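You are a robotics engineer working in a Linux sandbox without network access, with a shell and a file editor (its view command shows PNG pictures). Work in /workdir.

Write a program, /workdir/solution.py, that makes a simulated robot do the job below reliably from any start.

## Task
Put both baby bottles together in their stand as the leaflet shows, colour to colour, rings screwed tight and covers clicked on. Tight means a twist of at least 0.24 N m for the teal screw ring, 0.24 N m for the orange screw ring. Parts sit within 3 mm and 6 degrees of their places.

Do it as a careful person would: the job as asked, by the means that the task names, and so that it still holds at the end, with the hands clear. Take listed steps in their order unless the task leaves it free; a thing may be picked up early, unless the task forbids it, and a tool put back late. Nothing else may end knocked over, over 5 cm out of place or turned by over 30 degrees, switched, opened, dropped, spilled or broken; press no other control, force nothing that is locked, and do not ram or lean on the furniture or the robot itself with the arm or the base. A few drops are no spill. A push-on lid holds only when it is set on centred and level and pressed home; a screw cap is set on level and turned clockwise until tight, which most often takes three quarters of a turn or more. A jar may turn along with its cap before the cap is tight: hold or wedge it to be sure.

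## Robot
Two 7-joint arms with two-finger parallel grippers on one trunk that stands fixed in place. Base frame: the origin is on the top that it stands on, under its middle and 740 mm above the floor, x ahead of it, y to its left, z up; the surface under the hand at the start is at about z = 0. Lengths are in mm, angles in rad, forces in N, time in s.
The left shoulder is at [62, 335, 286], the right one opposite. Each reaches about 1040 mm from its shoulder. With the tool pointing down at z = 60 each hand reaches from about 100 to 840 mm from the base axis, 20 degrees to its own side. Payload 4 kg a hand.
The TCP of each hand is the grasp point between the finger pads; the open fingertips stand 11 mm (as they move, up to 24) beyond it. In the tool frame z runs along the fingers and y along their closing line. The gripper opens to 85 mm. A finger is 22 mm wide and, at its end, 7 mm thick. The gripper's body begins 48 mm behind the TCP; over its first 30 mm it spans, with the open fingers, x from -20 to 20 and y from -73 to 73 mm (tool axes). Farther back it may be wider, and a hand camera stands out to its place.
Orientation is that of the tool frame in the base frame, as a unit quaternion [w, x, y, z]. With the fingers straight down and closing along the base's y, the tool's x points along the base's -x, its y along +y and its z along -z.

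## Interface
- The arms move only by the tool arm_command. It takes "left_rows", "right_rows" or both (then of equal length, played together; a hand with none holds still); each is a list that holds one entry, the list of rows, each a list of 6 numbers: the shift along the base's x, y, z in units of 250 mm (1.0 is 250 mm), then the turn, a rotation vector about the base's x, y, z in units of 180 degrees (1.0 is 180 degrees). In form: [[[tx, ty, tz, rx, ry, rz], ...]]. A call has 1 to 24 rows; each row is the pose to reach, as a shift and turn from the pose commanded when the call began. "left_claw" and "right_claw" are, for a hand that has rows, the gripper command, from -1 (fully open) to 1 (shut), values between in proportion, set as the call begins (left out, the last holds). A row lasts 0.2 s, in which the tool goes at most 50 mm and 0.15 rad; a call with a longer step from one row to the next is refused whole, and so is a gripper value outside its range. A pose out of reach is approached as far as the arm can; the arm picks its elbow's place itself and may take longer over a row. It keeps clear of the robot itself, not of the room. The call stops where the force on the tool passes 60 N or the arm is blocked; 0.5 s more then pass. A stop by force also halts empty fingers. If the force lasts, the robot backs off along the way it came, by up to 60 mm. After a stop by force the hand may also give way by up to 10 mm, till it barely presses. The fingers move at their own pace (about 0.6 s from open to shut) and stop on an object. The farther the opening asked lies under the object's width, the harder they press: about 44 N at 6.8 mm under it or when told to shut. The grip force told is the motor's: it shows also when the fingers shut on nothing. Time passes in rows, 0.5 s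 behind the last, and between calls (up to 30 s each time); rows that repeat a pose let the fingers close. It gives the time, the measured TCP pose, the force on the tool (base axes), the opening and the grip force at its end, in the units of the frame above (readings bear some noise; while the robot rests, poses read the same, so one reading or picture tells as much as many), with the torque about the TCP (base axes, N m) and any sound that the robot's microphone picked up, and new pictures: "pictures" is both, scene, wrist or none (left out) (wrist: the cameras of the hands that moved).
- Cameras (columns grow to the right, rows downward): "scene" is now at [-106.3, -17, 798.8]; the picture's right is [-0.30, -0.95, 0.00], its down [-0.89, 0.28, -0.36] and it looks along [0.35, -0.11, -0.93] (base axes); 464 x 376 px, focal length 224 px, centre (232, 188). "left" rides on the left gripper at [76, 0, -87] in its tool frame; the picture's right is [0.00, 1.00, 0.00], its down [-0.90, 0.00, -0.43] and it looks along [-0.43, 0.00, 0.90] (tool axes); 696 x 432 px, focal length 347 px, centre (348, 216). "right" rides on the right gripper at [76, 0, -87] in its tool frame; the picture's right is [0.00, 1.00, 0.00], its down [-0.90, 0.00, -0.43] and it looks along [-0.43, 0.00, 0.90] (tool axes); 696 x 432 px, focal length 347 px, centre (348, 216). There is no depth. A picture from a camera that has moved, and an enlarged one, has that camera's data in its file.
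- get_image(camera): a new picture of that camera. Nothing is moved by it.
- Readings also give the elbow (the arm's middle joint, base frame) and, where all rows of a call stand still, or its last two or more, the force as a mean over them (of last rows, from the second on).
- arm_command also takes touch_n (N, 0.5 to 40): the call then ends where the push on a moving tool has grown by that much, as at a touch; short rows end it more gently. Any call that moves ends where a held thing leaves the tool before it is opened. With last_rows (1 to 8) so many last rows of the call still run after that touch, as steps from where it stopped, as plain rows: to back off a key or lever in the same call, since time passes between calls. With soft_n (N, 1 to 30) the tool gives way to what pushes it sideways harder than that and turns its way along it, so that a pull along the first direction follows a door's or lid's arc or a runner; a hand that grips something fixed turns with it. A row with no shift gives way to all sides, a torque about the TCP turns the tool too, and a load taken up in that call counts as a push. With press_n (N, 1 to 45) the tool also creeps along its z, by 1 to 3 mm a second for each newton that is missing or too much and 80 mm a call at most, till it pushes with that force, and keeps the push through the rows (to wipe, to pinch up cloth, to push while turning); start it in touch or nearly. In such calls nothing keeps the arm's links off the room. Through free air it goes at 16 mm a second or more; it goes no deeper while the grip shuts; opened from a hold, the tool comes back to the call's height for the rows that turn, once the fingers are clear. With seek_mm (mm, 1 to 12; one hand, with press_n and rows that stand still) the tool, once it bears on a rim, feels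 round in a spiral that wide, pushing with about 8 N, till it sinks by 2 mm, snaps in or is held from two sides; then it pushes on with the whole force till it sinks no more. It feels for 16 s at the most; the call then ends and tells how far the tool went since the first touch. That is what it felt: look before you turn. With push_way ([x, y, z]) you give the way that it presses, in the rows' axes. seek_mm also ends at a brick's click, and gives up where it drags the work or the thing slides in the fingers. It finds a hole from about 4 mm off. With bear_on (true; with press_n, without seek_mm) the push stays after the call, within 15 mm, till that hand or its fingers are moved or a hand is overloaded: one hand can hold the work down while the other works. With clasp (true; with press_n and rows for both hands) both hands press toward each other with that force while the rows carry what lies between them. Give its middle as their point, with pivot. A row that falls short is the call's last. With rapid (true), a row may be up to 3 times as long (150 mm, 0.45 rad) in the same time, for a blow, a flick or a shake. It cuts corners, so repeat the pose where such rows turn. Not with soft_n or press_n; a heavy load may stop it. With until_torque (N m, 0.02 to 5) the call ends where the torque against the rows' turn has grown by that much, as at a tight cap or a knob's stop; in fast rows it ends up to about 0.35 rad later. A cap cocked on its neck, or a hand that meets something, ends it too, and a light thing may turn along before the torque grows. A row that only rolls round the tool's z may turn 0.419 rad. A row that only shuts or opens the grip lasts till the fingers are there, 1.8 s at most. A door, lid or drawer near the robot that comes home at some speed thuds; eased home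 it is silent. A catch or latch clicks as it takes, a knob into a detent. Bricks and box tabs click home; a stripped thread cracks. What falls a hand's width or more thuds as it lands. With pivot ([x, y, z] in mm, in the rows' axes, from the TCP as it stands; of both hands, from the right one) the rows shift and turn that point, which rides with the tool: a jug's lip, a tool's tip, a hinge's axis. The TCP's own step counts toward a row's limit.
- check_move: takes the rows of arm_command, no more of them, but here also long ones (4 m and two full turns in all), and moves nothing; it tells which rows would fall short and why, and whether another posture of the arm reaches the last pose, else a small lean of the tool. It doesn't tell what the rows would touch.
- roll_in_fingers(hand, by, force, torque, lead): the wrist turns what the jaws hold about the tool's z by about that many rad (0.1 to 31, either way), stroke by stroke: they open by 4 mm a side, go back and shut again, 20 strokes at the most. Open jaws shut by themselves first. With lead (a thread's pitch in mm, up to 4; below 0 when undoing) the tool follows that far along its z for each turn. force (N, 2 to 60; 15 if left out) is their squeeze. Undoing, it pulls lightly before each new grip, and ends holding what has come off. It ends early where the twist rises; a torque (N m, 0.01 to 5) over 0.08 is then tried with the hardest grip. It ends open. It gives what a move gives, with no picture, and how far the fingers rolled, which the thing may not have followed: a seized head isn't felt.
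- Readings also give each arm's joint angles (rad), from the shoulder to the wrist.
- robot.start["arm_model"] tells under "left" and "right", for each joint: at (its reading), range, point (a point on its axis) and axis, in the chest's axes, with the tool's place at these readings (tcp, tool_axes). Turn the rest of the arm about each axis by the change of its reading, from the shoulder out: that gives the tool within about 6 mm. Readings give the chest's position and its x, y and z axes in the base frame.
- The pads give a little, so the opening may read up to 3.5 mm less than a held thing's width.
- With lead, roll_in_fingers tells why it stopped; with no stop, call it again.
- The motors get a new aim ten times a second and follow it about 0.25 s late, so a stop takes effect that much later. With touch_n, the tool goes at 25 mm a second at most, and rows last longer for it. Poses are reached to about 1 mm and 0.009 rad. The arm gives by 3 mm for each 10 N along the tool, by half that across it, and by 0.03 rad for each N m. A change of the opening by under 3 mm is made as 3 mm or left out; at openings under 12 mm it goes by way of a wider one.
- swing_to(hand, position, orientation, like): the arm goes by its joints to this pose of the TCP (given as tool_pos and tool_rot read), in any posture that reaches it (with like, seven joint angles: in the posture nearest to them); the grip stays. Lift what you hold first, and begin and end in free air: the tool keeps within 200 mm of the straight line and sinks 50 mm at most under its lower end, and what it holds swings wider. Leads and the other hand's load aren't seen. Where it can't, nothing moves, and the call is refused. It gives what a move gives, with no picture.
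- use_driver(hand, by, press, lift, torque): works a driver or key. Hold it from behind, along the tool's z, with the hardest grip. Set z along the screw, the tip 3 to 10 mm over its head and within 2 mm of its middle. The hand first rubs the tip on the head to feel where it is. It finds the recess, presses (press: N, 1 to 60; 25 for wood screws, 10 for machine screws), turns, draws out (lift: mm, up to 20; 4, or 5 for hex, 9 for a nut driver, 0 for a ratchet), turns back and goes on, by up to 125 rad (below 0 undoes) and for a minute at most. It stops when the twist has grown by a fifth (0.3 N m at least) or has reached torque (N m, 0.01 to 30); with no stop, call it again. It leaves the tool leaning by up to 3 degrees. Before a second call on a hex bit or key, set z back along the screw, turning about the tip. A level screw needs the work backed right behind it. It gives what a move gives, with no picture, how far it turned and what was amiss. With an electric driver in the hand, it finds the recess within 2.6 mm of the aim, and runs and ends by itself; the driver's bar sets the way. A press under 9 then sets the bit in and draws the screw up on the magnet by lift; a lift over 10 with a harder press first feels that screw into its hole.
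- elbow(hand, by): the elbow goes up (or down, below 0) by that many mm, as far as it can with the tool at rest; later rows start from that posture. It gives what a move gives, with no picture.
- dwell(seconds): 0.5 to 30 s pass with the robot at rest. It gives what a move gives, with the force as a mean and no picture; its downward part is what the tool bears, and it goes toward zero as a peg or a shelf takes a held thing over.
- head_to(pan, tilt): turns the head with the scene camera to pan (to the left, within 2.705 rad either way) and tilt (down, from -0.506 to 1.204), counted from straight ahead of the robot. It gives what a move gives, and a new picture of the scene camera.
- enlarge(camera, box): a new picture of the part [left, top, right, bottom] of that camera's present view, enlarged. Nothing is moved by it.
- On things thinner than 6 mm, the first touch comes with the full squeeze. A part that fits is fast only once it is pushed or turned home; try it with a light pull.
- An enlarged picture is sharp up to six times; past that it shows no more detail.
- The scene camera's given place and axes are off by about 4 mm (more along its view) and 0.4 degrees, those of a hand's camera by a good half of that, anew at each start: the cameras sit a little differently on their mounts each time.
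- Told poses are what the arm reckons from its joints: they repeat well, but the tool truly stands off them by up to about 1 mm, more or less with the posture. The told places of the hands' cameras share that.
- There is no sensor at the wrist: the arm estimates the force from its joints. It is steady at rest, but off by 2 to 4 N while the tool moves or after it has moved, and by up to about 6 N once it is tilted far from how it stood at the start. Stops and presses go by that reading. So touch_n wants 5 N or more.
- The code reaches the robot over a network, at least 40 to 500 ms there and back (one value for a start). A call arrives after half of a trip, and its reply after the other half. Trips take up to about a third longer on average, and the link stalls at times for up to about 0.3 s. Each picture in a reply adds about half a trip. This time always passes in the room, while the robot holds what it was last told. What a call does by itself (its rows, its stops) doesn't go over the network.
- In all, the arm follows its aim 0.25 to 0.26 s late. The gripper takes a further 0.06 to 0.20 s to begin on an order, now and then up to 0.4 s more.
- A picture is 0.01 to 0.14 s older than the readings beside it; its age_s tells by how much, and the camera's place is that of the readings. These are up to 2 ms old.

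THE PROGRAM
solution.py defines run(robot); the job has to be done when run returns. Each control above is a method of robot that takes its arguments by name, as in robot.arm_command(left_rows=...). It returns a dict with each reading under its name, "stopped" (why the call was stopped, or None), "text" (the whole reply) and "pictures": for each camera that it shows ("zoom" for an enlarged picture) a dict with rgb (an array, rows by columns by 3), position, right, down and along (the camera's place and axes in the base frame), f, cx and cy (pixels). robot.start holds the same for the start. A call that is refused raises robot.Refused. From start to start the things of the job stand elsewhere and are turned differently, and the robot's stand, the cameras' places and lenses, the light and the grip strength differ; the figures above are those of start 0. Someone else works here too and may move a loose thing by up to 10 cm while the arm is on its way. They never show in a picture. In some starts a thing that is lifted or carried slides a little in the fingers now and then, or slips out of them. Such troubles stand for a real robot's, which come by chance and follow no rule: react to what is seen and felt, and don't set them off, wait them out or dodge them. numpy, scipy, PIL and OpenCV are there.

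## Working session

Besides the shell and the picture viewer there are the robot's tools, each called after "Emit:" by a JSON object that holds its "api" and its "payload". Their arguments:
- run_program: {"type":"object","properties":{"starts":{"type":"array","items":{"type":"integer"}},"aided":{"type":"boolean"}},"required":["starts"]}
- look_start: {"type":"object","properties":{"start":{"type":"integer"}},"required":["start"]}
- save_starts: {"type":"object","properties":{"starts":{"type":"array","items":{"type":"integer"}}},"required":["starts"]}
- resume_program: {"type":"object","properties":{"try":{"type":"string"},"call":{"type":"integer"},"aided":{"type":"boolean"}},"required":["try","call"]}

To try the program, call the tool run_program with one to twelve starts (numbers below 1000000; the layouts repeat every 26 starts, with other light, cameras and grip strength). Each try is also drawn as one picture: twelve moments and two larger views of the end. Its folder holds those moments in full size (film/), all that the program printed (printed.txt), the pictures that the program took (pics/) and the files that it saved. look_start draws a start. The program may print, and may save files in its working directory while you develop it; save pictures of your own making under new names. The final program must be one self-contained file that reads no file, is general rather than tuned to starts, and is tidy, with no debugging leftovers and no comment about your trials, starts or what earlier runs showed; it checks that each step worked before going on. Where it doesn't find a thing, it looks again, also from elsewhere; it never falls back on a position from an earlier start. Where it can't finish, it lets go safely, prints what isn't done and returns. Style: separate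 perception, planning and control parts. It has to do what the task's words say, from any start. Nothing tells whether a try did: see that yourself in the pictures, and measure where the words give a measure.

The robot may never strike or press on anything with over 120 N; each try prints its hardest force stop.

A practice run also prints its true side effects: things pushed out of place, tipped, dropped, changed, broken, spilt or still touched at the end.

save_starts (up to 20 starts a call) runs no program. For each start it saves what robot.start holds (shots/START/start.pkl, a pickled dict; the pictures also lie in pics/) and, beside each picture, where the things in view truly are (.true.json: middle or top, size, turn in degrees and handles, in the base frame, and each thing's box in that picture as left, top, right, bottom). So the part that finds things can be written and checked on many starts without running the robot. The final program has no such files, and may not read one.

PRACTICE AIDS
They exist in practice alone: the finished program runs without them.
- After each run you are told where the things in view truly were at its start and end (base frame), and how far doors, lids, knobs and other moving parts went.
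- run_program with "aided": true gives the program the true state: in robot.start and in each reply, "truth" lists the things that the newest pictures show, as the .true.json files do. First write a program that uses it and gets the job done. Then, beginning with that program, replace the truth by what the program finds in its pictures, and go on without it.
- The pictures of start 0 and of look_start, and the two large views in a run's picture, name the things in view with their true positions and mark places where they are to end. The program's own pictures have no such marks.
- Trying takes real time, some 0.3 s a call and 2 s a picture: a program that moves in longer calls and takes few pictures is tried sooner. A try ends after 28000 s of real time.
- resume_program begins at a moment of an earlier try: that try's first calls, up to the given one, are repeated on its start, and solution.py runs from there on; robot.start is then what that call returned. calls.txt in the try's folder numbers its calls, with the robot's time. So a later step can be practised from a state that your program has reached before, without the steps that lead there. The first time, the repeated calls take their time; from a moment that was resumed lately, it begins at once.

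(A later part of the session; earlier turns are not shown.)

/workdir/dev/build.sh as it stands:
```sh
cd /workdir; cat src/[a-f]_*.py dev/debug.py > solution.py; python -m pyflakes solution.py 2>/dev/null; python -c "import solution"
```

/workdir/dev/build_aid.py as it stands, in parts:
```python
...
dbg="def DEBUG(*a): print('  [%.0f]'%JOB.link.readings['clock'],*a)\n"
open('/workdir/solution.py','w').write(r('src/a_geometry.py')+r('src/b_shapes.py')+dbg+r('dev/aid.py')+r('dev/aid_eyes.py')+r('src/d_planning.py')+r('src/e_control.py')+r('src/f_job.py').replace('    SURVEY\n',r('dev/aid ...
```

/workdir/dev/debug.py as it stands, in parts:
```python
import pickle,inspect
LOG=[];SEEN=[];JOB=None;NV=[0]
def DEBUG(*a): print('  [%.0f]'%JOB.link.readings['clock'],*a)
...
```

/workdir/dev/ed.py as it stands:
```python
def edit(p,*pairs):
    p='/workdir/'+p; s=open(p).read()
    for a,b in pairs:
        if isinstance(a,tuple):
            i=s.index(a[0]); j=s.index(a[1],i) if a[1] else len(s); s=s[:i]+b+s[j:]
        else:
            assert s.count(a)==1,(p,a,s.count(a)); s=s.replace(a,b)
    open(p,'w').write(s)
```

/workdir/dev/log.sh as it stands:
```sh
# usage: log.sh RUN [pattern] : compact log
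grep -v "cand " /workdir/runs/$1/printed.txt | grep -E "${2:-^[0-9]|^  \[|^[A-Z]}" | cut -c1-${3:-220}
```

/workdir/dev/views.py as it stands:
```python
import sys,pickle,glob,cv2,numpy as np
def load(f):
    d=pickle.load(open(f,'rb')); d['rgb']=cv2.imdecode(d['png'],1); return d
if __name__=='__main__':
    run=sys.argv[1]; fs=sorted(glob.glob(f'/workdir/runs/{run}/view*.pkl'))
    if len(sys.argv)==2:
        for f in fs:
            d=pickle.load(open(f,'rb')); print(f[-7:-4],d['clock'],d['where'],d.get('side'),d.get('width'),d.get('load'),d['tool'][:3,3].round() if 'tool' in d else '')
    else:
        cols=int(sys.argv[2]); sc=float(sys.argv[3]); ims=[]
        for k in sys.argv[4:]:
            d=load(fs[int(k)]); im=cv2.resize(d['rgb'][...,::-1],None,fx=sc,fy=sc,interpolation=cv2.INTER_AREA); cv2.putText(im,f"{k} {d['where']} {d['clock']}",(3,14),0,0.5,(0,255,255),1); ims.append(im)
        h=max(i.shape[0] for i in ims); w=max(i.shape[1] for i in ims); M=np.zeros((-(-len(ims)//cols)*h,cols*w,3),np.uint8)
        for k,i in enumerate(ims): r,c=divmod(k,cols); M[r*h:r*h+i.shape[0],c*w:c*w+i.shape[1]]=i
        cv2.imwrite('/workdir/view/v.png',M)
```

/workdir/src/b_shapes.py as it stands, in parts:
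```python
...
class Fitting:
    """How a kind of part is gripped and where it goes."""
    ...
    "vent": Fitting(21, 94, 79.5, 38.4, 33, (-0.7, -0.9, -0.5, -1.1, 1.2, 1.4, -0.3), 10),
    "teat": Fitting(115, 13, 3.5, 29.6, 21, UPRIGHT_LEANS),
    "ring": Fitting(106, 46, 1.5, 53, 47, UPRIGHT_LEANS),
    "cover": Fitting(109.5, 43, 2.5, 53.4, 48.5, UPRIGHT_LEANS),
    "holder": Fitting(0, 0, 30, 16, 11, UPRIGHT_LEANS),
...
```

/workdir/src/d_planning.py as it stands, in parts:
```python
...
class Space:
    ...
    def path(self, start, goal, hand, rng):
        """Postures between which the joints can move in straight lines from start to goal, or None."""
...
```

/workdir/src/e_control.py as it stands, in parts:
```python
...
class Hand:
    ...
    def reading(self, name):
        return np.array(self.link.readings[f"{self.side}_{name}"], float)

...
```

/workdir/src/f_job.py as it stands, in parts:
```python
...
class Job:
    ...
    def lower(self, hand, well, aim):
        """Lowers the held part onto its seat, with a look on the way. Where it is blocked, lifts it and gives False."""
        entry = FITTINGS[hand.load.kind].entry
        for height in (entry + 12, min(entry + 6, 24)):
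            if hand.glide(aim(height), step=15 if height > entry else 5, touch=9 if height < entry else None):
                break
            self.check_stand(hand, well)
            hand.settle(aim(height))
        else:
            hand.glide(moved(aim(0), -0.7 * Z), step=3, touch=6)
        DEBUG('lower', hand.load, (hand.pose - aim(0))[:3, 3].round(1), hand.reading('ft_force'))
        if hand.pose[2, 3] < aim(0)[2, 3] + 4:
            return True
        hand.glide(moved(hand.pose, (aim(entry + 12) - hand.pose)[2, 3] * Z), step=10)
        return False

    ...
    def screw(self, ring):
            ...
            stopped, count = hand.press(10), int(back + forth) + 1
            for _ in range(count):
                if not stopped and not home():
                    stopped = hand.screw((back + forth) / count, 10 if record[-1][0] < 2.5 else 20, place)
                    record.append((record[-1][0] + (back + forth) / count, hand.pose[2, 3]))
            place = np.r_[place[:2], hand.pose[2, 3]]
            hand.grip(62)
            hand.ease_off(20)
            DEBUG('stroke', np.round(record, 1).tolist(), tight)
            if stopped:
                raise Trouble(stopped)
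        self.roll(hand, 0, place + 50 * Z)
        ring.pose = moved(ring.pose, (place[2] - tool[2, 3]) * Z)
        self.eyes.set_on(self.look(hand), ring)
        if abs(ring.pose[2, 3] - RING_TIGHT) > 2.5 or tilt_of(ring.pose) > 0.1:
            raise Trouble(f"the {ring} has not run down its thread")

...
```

Emit:
{"api": "run_program", "payload": {"starts": [3,10,1], "aided": true}}

```text
start 3: the program ran to its end; ended at 854 s after 573 calls; force stops 0; side effects: none; picture: runs/028_start3/film.png
truly, at the start (base frame, mm): bottle stand middle [610.0, -57.0, 17.0], turned 176.0 degrees; teal star bottle middle [482.0, -317.0, 53.0], turned 173.0 degrees; vent tube middle [337.0, -57.0, 12.0], turned 32.0 degrees; bottle teat middle [305.0, -182.0, 18.0], turned 45.0 degrees; orange star bottle middle [594.0, -171.0, 53.0], turned -109.0 degrees; vent tube middle [720.0, -227.0, 12.0], turned -31.0 degrees; bottle teat middle [821.0, -108.0, 18.0], turned -100.0 degrees; teal screw ring middle [493.0, -195.0, 10.0], turned -31.0 degrees; teal bottle cover middle [444.0, 32.0, 24.0], turned 173.0 degrees; orange screw ring middle [1001.0, -168.0, 10.0], turned 48.0 degrees; orange bottle cover middle [599.0, 51.0, 24.0], turned 17.0 degrees; bottle leaflet middle [721.0, 231.0, 133.0], turned 3.0 degrees; tube holder middle [240.0, -25.0, 33.0], turned -90.0 degrees
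truly, at the end (base frame, mm): bottle stand middle [610.0, -57.0, 17.0], turned 175.0 degrees; teal star bottle middle [658.0, -61.0, 61.0], turned 113.0 degrees; bottle teat middle [561.0, -53.0, 133.0], turned -159.0 degrees; orange star bottle middle [562.0, -53.0, 61.0], turned 109.0 degrees; bottle teat middle [658.0, -62.0, 133.0], turned 175.0 degrees; teal screw ring middle [658.0, -61.0, 111.0], turned 47.0 degrees; teal bottle cover middle [658.0, -61.0, 133.0], turned 136.0 degrees; orange screw ring middle [562.0, -53.0, 111.0], turned 39.0 degrees; orange bottle cover middle [562.0, -53.0, 133.0], turned 27.0 degrees
e bottle is in place
     v90 take:r@751 | holder,0.92,0.38,3.3 | teal cover,0.69,1.0,1.2 | orange cover,0.82,0.72,2.7
     v91 take:r@753 | teal cover,0.54,1.0,0.8 | orange cover,0.97,0.48,1.4
     v92 take:r@762 | held teal cover,False,0.74,0.78,0.74,0.6,1.0
     v93 mount:r@766 | held teal cover,False,0.7,0.73,0.59,0.5,1.8 | stand,0.95,0.38,2.1 | teal ring,teal,0.99,0.51,0.5 | orange ring,orange,0.98,0.44,1.0
     v94 lower:r@768 | held teal cover,False,0.81,0.8,0.46,0.0,2.6 | stand,0.94,0.36,1.9 | teal ring,teal,0.86,0.23,0.5 | orange ring,orange,1.0,0.22,1.2
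  [774] lower teal cover [-0.3  0.1  0.5] [-0.5 -0.4  2.7]
     v95 lower:r@771 | held teal cover,False,0.85,0.83,0.4,0.2,3.0 | stand,0.93,0.37,1.7 | teal ring,teal,0.85,0.2,0.7
     v96 mount:r@776 | set teal cover,0.81,0.55,[-0.1,-0.4,-0.0],0.83,[-0.8,-3.0,-5.1],0.02
  [791] click 156.08646796935665 ['snap']
     v97 come_over:r@782 | stand,0.88,0.4,1.2 | teal cover,teal,0.87,0.49,0.2 | orange ring,orange,0.97,0.46,1.4
791 s: the cover of the teal bottle is in place
     v98 take:r@798 | stand,0.65,0.3,2.0 | orange cover,0.98,1.0,0.5
     v99 take:r@799 | stand,0.57,0.23,1.9 | orange cover,0.97,1.0,0.2
     v100 take:r@808 | held orange cover,False,0.92,0.91,0.65,0.2,1.5
     v101 mount:r@810 | held orange cover,False,0.86,0.85,0.66,0.2,0.1 | stand,0.87,0.45,2.1 | teal cover,teal,0.97,0.5,1.7 | orange ring,orange,0.95,0.59,0.6
     v102 lower:r@812 | held orange cover,False,0.93,0.94,0.47,0.8,0.2 | stand,0.82,0.45,2.1 | teal cover,teal,0.9,0.55,1.2 | orange ring,orange,0.92,0.38,0.5
  [820] lower orange cover [ 0.5  0.9 11.6] [-0.2 -0.9  0.9]
     v103 lower:r@817 | held orange cover,True,0.76,0.89,0.39,0.3,3.0 | stand,0.82,0.44,1.7 | teal cover,teal,0.77,0.43,0.6 | orange ring,orange,1.0,0.3,0.3
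     v104 lower:r@823 | held orange cover,False,0.92,0.86,0.48,1.3,0.9 | stand,0.85,0.44,1.5 | teal cover,teal,0.91,0.55,0.2 | orange ring,orange,0.94,0.38,0.3
  [831] lower orange cover [0.2 0.5 1.5] [-0.3  0.1  4. ]
     v105 lower:r@828 | held orange cover,False,0.72,0.74,0.4,0.2,0.3 | stand,0.81,0.46,1.2 | teal cover,teal,0.79,0.4,0.4 | orange ring,orange,0.99,0.31,0.0
     v106 mount:r@834 | set orange cover,0.95,0.55,[-0.1,-0.7,0.0],0.99,[0.8,1.1,2.3],0.0
  [848] click 156.18646796935667 ['snap', 'snap']
     v107 come_over:r@838 | stand,0.85,0.45,1.7 | teal cover,teal,0.98,0.51,0.4 | orange cover,orange,1.0,0.49,0.5
848 s: the cover of the orange bottle is in place
Both bottles are put together.

start 10: the program ran to its end; ended at 312 s after 189 calls; force stops 0; side effects: none; picture: runs/028_start10/film.png
truly, at the start (base frame, mm): bottle stand middle [633.0, -60.0, 17.0], turned 3.0 degrees; teal star bottle middle [339.0, -102.0, 53.0], turned 89.0 degrees; vent tube middle [433.0, 38.0, 12.0], turned 42.0 degrees; bottle teat middle [696.0, -200.0, 18.0], turned 73.0 degrees; orange star bottle middle [579.0, 115.0, 53.0], turned -22.0 degrees; vent tube middle [834.0, -63.0, 12.0], turned -17.0 degrees; bottle teat middle [493.0, -132.0, 18.0], turned 29.0 degrees; teal screw ring middle [606.0, -221.0, 10.0], turned -96.0 degrees; teal bottle cover middle [196.0, -163.0, 24.0], turned -51.0 degrees; orange screw ring middle [779.0, -207.0, 10.0], turned 11.0 degrees; orange bottle cover middle [750.0, 40.0, 24.0], turned 55.0 degrees; bottle leaflet middle [484.0, 292.0, 133.0], turned 2.0 degrees; tube holder middle [240.0, -25.0, 33.0], turned -90.0 degrees
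truly, at the end (base frame, mm): bottle stand middle [633.0, -60.0, 17.0], turned 3.0 degrees; teal star bottle middle [586.0, -62.0, 61.0], turned 116.0 degrees; vent tube middle [586.0, -62.0, 75.0], turned 46.0 degrees; bottle teat middle [696.0, -200.0, 18.0], turned 73.0 degrees; orange star bottle middle [682.0, -57.0, 61.0], turned -48.0 degrees; vent tube middle [777.0, -246.0, 23.0], turned -4.0 degrees; bottle teat middle [493.0, -132.0, 18.0], turned 29.0 degrees; teal screw ring middle [606.0, -221.0, 10.0], turned -96.0 degrees; teal bottle cover middle [196.0, -163.0, 24.0], turned -51.0 degrees; orange screw ring middle [779.0, -207.0, 10.0], turned 11.0 degrees; orange bottle cover middle [750.0, 40.0, 24.0], turned 55.0 degrees
,0.34,0.8 | orange cover,0.82,1.0,0.5
     cand vent [ 773. -313.] True 0.81 0.61 c0.5 m0.78
     v29 take:r@180 | vent,0.97,1.0,1.2 | holder,1.0,0.29,2.4 | teat,0.16,0.32,20.6
     v30 take:r@182 | vent,0.97,1.0,0.8
     v31 take:r@192 | held vent,False,0.96,0.98,0.89,0.7,0.8
     v32 mount:r@197 | held vent,False,0.8,0.85,0.92,1.0,1.2 | stand,0.51,0.26,1.6 | teal bottle,teal,0.94,0.7,2.1 | orange bottle,orange,0.81,1.0,1.0
     v33 lower:r@199 | held vent,False,0.81,0.86,0.91,0.4,0.8 | stand,0.47,0.21,0.7 | teal bottle,teal,0.94,0.54,1.1 | orange bottle,orange,0.85,0.98,0.4
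  [210] lower vent [-0.5  0.3 -0.9] [-0.7  0.5  2.1]
     v34 lower:r@206 | held vent,False,0.53,0.57,0.91,0.1,0.5 | stand,0.55,0.47,2.0 | teal bottle,teal,0.74,0.92,1.7 | orange bottle,orange,0.63,1.0,6.9
     v35 mount:r@213 | set vent,0.88,1.0,[2.0,1.1,-0.0],0.87,[3.6,0.5,-0.4],0.01
214 s: the vent of the teal bottle is in place
     v36 take:r@223 | teal ring,1.0,0.37,1.5 | orange ring,0.6,0.87,0.5 | teat,0.97,0.57,0.9 | vent,0.5,1.0,11.6
     v37 take:r@225 | orange ring,0.55,0.96,0.8 | teat,0.95,0.71,0.9 | vent,0.53,1.0,7.3
231 s: the fingers missed the vent
     v38 take:r@239 | teal ring,1.0,1.0,2.0 | orange ring,0.57,0.95,0.5 | teat,0.94,1.0,0.6 | vent,0.54,1.0,6.8
     v39 take:r@241 | teal ring,1.0,0.61,1.6 | orange ring,0.56,0.95,0.2 | teat,0.93,1.0,0.3 | vent,0.54,1.0,2.4
245 s: the fingers missed the vent
     v40 take:r@253 | teal ring,1.0,0.27,0.8 | orange ring,0.65,0.72,0.1 | teat,0.97,0.57,0.4 | vent,0.54,1.0,7.9
     v41 take:r@255 | orange ring,0.76,0.59,0.5 | teat,0.96,0.57,0.2 | vent,0.54,1.0,6.7
261 s: the fingers missed the vent
     v42 take:r@268 | teal ring,1.0,0.81,0.4 | orange ring,0.75,0.57,0.1 | teat,0.94,0.89,0.3 | vent,0.54,1.0,5.1
     v43 take:r@270 | teal ring,0.99,0.46,0.3 | orange ring,0.8,0.51,0.5 | teat,0.98,0.63,0.4 | vent,0.54,1.0,2.4
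276 s: the fingers missed the vent
     v44 take:r@284 | orange ring,0.77,0.42,0.3 | teat,1.0,0.31,0.4 | vent,0.54,1.0,6.3
     v45 take:r@286 | orange ring,0.8,0.36,0.2 | teat,0.99,0.36,0.2 | vent,0.53,1.0,1.5
292 s: the fingers missed the vent
     v46 take:r@301 | teal ring,1.0,1.0,1.7 | orange ring,0.57,0.94,1.2 | teat,0.93,1.0,1.1 | vent,0.51,1.0,7.3
301 s: the way to the vent is not clear
Not done: the vent of the orange bottle, the teat of the teal bottle, the teat of the orange bottle, the ring of the teal bottle, the ring of the orange bottle, the cover of the teal bottle, the cover of the orange bottle

start 1: the program ran to its end; ended at 1096 s after 565 calls; force stops 0; side effects: none; picture: runs/028_start1/film.png
truly, at the start (base frame, mm): bottle stand middle [537.0, -3.0, 17.0], turned 51.0 degrees; teal star bottle middle [532.0, -211.0, 53.0], turned -102.0 degrees; vent tube middle [237.0, 113.0, 12.0], turned 14.0 degrees; bottle teat middle [347.0, -46.0, 18.0], turned 168.0 degrees; orange star bottle middle [824.0, -226.0, 53.0], turned -143.0 degrees; vent tube middle [670.0, -67.0, 12.0], turned 178.0 degrees; bottle teat middle [675.0, 95.0, 18.0], turned 153.0 degrees; teal screw ring middle [361.0, -146.0, 10.0], turned 141.0 degrees; teal bottle cover middle [355.0, 115.0, 24.0], turned 84.0 degrees; orange screw ring middle [771.0, -58.0, 10.0], turned -177.0 degrees; orange bottle cover middle [657.0, -254.0, 24.0], turned 56.0 degrees; bottle leaflet middle [533.0, 291.0, 133.0], turned 0.0 degrees; tube holder middle [240.0, -25.0, 33.0], turned -90.0 degrees
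truly, at the end (base frame, mm): bottle stand middle [538.0, -3.0, 17.0], turned 51.0 degrees; teal star bottle middle [508.0, -40.0, 61.0], turned 168.0 degrees; vent tube middle [508.0, -40.0, 74.0], turned -121.0 degrees; bottle teat middle [508.0, -41.0, 133.0], turned 59.0 degrees; orange star bottle middle [569.0, 35.0, 61.0], turned 97.0 degrees; vent tube middle [569.0, 35.0, 74.0], turned 8.0 degrees; bottle teat middle [569.0, 35.0, 133.0], turned -23.0 degrees; teal screw ring middle [508.0, -40.0, 111.0], turned -140.0 degrees; teal bottle cover middle [508.0, -40.0, 133.0], turned 45.0 degrees; orange screw ring middle [569.0, 35.0, 111.0], turned -114.0 degrees; orange bottle cover middle [569.0, 35.0, 133.0], turned 86.0 degrees
:r@874 | set orange ring,1.0,0.58,[1.3,-0.4,0.0],1.0,[1.3,-0.3,0.5],0.01
     v86 around:r@891 | stand,0.88,0.26,1.0 | teal ring,teal,1.0,0.48,1.8 | orange ring,orange,1.0,0.54,1.7
  [931] twist 0.66 0.05600000000000001 [-0.25 -0.1  -0.63] [0.06 0.36 0.49] [ 1.3  0.5 -0.5] 29.8 29.2 53.1 52.5
The orange ring took a twist of 0.66 N m.
     v87 around:l@909 | stand,0.69,0.32,1.2 | teal ring,teal,0.98,0.52,1.3 | orange ring,orange,0.81,0.55,0.8
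960 s: the ring of the orange bottle is in place
     v88 take:r@971 | holder,0.79,0.39,3.0 | teal cover,0.72,1.0,0.3
     v89 take:r@974 | teal cover,0.72,1.0,0.2
     v90 take:r@986 | held teal cover,False,0.68,0.7,0.7,0.4,0.4
     v91 mount:r@990 | held teal cover,False,0.76,0.83,0.67,0.2,1.2 | stand,0.9,0.4,1.1 | teal ring,teal,0.97,0.57,0.9 | orange ring,orange,0.98,0.63,1.1
     v92 lower:r@994 | held teal cover,False,0.92,0.94,0.49,0.9,0.8 | stand,0.8,0.43,0.5 | teal ring,teal,0.99,0.38,0.2 | orange ring,orange,0.99,0.58,0.6
  [1005] lower teal cover [0.9 0.2 1.1] [-0.4 -1.4  3.3]
     v93 lower:r@1000 | held teal cover,True,0.69,0.93,0.43,2.2,4.0 | stand,0.78,0.41,0.5 | teal ring,teal,1.0,0.3,0.3 | orange ring,orange,0.97,0.59,0.5
     v94 mount:r@1008 | set teal cover,0.94,0.56,[1.0,-0.2,0.0],0.94,[0.9,0.3,0.5],0.01
  [1026] click 156.08646796935665 ['snap']
     v95 come_over:r@1014 | stand,0.84,0.42,0.5 | teal cover,teal,1.0,0.51,1.3 | orange ring,orange,0.97,0.64,0.3
1026 s: the cover of the teal bottle is in place
     v96 take:r@1031 | orange cover,0.99,1.0,1.1
     v97 take:r@1034 | orange cover,0.96,1.0,0.3
     v98 take:r@1046 | held orange cover,False,0.94,0.98,0.68,1.0,1.8
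     v99 mount:r@1050 | held orange cover,True,0.51,0.73,0.7,0.7,2.9 | stand,0.91,0.39,0.6 | teal cover,teal,1.0,0.48,1.5 | orange ring,orange,1.0,0.61,0.5
     v100 lower:r@1053 | held orange cover,False,0.66,0.73,0.5,0.6,1.2 | stand,0.87,0.39,0.2 | teal cover,teal,0.88,0.23,1.7 | orange ring,orange,1.0,0.38,0.4
  [1066] lower orange cover [0.6 0.  0.8] [-0.8 -0.9  2.8]
     v101 lower:r@1059 | held orange cover,True,0.61,0.78,0.42,0.8,3.0 | stand,0.84,0.35,0.2 | orange ring,orange,1.0,0.3,0.4
     v102 mount:r@1069 | set orange cover,0.85,0.56,[1.3,-0.6,0.0],0.85,[1.2,-0.3,-0.1],0.02
  [1088] click 155.98646796935668 ['snap', 'snap']
     v103 come_over:r@1076 | stand,0.86,0.39,0.4 | teal cover,teal,0.99,0.32,1.4 | orange cover,orange,0.98,0.51,1.5
1088 s: the cover of the orange bottle is in place
Both bottles are put together.
```

```bash
cd /workdir
for r in 3 10 1; do echo == $r; sh dev/log.sh 028_start$r '^[0-9]|lower |twist|stroke|SWING' 200 | grep -v "is in place" | grep -v "  v[0-9]"; done; python dev/views.py 028_start10 4 0.56 24 25 26 27 28 36 37 39
```

```text
== 3
  [90] lower teal bottle [ 0.6 -0.   1. ] [-0.2 -0.7  3. ]
  [120] lower orange bottle [-0.3 -0.2  1. ] [-0.9 -0.4  2. ]
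  [159] lower vent [ 0.3  0.1 -0.4] [-0.9  0.3  1.1]
  [201] lower vent [-0.7 -0.8 -0.7] [-0.7  0.2  1.4]
  [237] lower teat [ 0.2 -0.4  8.5] [-0.7 -0.5 -0.5]
  [245] lower teat [ 1.1  0.2 -0.1] [0.7 0.2 2.3]
  [282] lower teat [ 0.4 -0.6 11.9] [-1.7  1.4  2.1]
  [291] lower teat [-0.5 -0.1  9.6] [0.4 1.9 1.5]
  [333] lower teat [0.2 0.2 9.4] [-0.9 -0.7  0.8]
  [339] lower teat [-0.1 -0.2 -0.1] [-1.   1.2  2.9]
  [373] lower teal ring [ 0.3 -0.2 -0.5] [-1.8  0.6  2.9]
  [417] stroke [[0.0, 135.7], [0.9, 136.0], [1.7, 135.6], [2.6, 135.2], [3.5, 133.7], [4.3, 133.0], [5.2, 132.2]] 130.12797402824927
  [445] stroke [[0.0, 135.7], [0.9, 136.0], [1.7, 135.6], [2.6, 135.2], [3.5, 133.7], [4.3, 133.0], [5.2, 132.2], [6.1, 132.0], [6.9, 131.3], [7.8, 130.7], [8.7, 130.5], [9.5, 129.1], [10.4, 128.9]] 1
  [465] stroke [[0.0, 135.7], [0.9, 136.0], [1.7, 135.6], [2.6, 135.2], [3.5, 133.7], [4.3, 133.0], [5.2, 132.2], [6.1, 132.0], [6.9, 131.3], [7.8, 130.7], [8.7, 130.5], [9.5, 129.1], [10.4, 128.9], [
  [506] twist 0.56 0.258 [ 0.24  0.41 -0.56] [ 0.2  -0.35  0.22] [-1.8  1.3 -1.3] 25.8 25.5 53.4 51.9
The teal ring took a twist of 0.56 N m.
544 s: the orange ring slipped out of the right hand
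546 s: the orange ring is no longer in the right hand
  [581] lower orange ring [-0.1  0.5 -0.3] [0.7 2.1 2.5]
  [626] stroke [[0.0, 135.7], [0.9, 136.9], [1.7, 136.4], [2.6, 136.0], [3.5, 134.5], [4.3, 133.6], [5.2, 132.9]] 130.12797402824927
  [654] stroke [[0.0, 135.7], [0.9, 136.9], [1.7, 136.4], [2.6, 136.0], [3.5, 134.5], [4.3, 133.6], [5.2, 132.9], [6.1, 131.9], [6.9, 131.0], [7.8, 129.5], [8.7, 129.0], [9.5, 128.3], [10.4, 127.8]] 1
  [675] stroke [[0.0, 135.7], [0.9, 136.9], [1.7, 136.4], [2.6, 136.0], [3.5, 134.5], [4.3, 133.6], [5.2, 132.9], [6.1, 131.9], [6.9, 131.0], [7.8, 129.5], [8.7, 129.0], [9.5, 128.3], [10.4, 127.8], [
  [721] twist 0.55 0.046 [ 0.06  0.   -0.49] [ 0.09 -0.1   0.32] [-3.3  2.1 -0.2] 25.9 25.6 53.4 51.9
The orange ring took a twist of 0.55 N m.
  [774] lower teal cover [-0.3  0.1  0.5] [-0.5 -0.4  2.7]
  [820] lower orange cover [ 0.5  0.9 11.6] [-0.2 -0.9  0.9]
  [831] lower orange cover [0.2 0.5 1.5] [-0.3  0.1  4. ]
== 10
34 s: the left camera's views of the teat do not agree
  [112] lower teal bottle [-0.4  0.   1.1] [-0.7  0.5  4.6]
137 s: the orange bottle slipped out of the right hand
139 s: the orange bottle is no longer in the right hand
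166 s: the vent slipped out of the right hand
168 s: the vent is no longer in the right hand
  [210] lower vent [-0.5  0.3 -0.9] [-0.7  0.5  2.1]
231 s: the fingers missed the vent
245 s: the fingers missed the vent
261 s: the fingers missed the vent
276 s: the fingers missed the vent
292 s: the fingers missed the vent
301 s: the way to the vent is not clear
== 1
  [131] lower teal bottle [0.3 0.2 0.9] [-0.1  0.5  2.6]
  [181] lower orange bottle [0.4 0.2 1.7] [ 0.1 -0.3  0.9]
  [237] lower vent [-0.5 -0.  -0.8] [-1.   2.1  2.8]
  [293] lower vent [-0.1  0.3 -1. ] [-2.  -2.4  1.5]
  [332] lower teat [ 0.1 -0.5 10.7] [1.6 0.8 3. ]
  [345] lower teat [-0.5 -0.4  7.9] [1.5 0.6 0.3]
  [407] lower teat [ 0.3 -0.4  9.1] [ 1.7 -1.   0.2]
  [421] lower teat [-0.1  0.1 -0.4] [0.3 0.5 0.2]
  [472] lower teat [-0.2  0.4  9.9] [-0.3 -0.8 -0.2]
  [485] lower teat [-0.1  0.3  0.6] [-0.6 -0.3  4.3]
  [536] lower teal ring [ 0.2  0.3 -0.7] [ 0.5 -0.4 -0.5]
  [584] stroke [[0.0, 135.7], [0.9, 136.2], [1.7, 135.8], [2.6, 135.2], [3.5, 133.8], [4.3, 132.9], [5.2, 132.3]] 130.12797402824927
  [619] stroke [[0.0, 135.7], [0.9, 136.2], [1.7, 135.8], [2.6, 135.2], [3.5, 133.8], [4.3, 132.9], [5.2, 132.3], [6.1, 131.7], [6.9, 130.8], [7.8, 130.1], [8.7, 129.6], [9.5, 128.5], [10.4, 128.6]] 1
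  [642] stroke [[0.0, 135.7], [0.9, 136.2], [1.7, 135.8], [2.6, 135.2], [3.5, 133.8], [4.3, 132.9], [5.2, 132.3], [6.1, 131.7], [6.9, 130.8], [7.8, 130.1], [8.7, 129.6], [9.5, 128.5], [10.4, 128.6], [
  [696] twist 0.31 0.188 [-0.07 -0.97 -0.41] [0.03 0.19 0.55] [-4.7 -2.2  0.3] 30.3 29.8 53.7 52.5
  [701] twist 0.64 0.188 [-0.01 -0.71 -0.8 ] [-0.03  0.01  0.61] [-4.6 -1.2 -1.5] 29.2 29.8 53.7 52.5
The teal ring took a twist of 0.64 N m.
  [768] lower orange ring [ 0.   1.  -0.4] [ 0.1 -1.8  1.3]
  [816] stroke [[0.0, 135.7], [0.9, 137.1], [1.7, 136.5], [2.6, 136.0], [3.5, 133.9], [4.3, 132.9], [5.2, 132.4]] 130.12797402824927
  [850] stroke [[0.0, 135.7], [0.9, 137.1], [1.7, 136.5], [2.6, 136.0], [3.5, 133.9], [4.3, 132.9], [5.2, 132.4], [6.1, 131.5], [6.9, 130.9], [7.8, 130.4], [8.7, 129.6], [9.5, 128.8], [10.4, 129.0]] 1
  [872] stroke [[0.0, 135.7], [0.9, 137.1], [1.7, 136.5], [2.6, 136.0], [3.5, 133.9], [4.3, 132.9], [5.2, 132.4], [6.1, 131.5], [6.9, 130.9], [7.8, 130.4], [8.7, 129.6], [9.5, 128.8], [10.4, 129.0], [
  [931] twist 0.66 0.05600000000000001 [-0.25 -0.1  -0.63] [0.06 0.36 0.49] [ 1.3  0.5 -0.5] 29.8 29.2 53.1 52.5
The orange ring took a twist of 0.66 N m.
  [1005] lower teal cover [0.9 0.2 1.1] [-0.4 -1.4  3.3]
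  [1066] lower orange cover [0.6 0.  0.8] [-0.8 -0.9  2.8]
```

View /workdir/view/v.png

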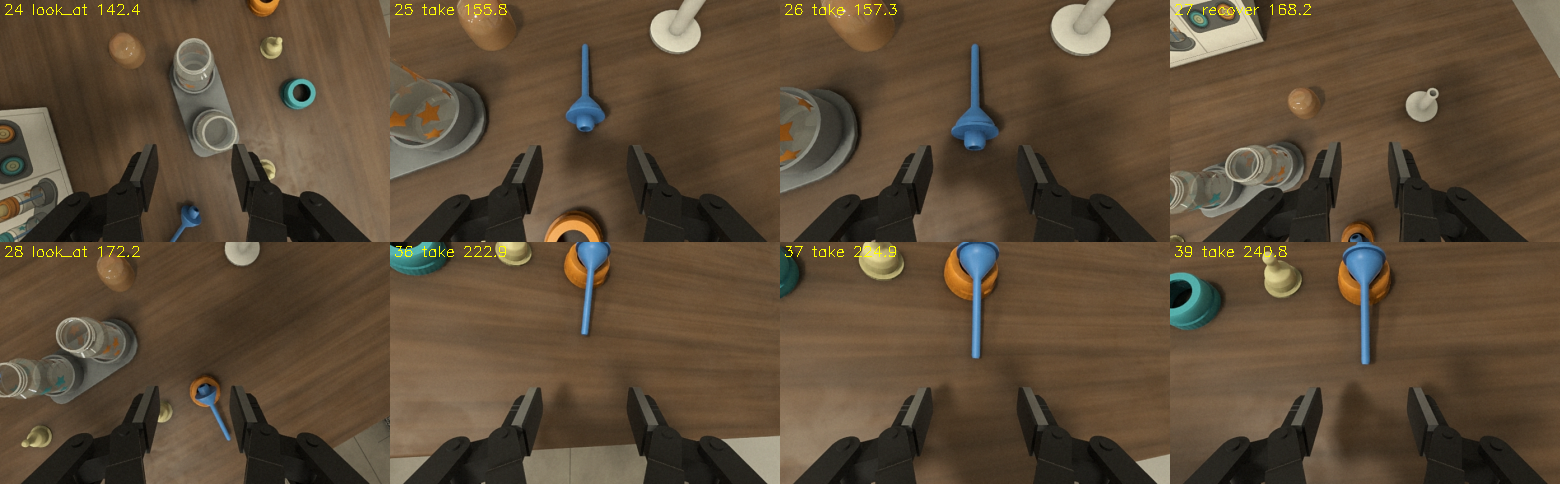

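```bash
cd /workdir; for r in 3 10 1; do ls -l --time-style=full-iso runs/028_start$r/start.pkl runs/028_start$r/film.png runs/028_start$r/view000.pkl $(ls runs/028_start$r/view*.pkl | tail -1) | awk '{print $7,$9}'; done; du -sh runs; df -h . | tail -1; python - <<'E'
import sys; sys.path.insert(0,'dev')
from ed import edit
edit('src/b_shapes.py',('Fitting(115, 13, 3.5, 29.6, 21,','Fitting(115, 13, 3.5, 29.6, 24,'),('53.4, 48.5,','53.4, 49.5,'))
edit('dev/debug.py',('LOG=[];SEEN','_print=print\ndef print(*a):\n    with open("log.txt","a") as f: _print(*a,file=f)\n    if str(a[0]).startswith(("Not done","Both")): _print(*a)\nLOG=[];SEEN'))
edit('dev/log.sh',('printed.txt','log.txt'))
edit('src/f_job.py',("hand.reading('ft_force'))\n        if hand.pose","hand.reading('ft_force'), hand.width, hand.reading('grip_force'))\n        if hand.pose"),("np.round(record, 1).tolist(), tight","np.round(record[-7:], 1).tolist(), round(tight, 1)"))
E
sh dev/build.sh
```

```text
00:00:00.000000000 runs/028_start3/film.png
14:42:20.417977154 runs/028_start3/start.pkl
14:42:30.733106190 runs/028_start3/view000.pkl
15:04:30.639120227 runs/028_start3/view107.pkl
00:00:00.000000000 runs/028_start10/film.png
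14:42:20.551768734 runs/028_start10/start.pkl
14:42:33.017129370 runs/028_start10/view000.pkl
14:48:09.626786428 runs/028_start10/view046.pkl
00:00:00.000000000 runs/028_start1/film.png
14:42:20.500784087 runs/028_start1/start.pkl
14:42:36.695113431 runs/028_start1/view000.pkl
15:10:56.403210085 runs/028_start1/view103.pkl
937M	runs
/dev/vda        252G  2.6G   79G   4% /
```

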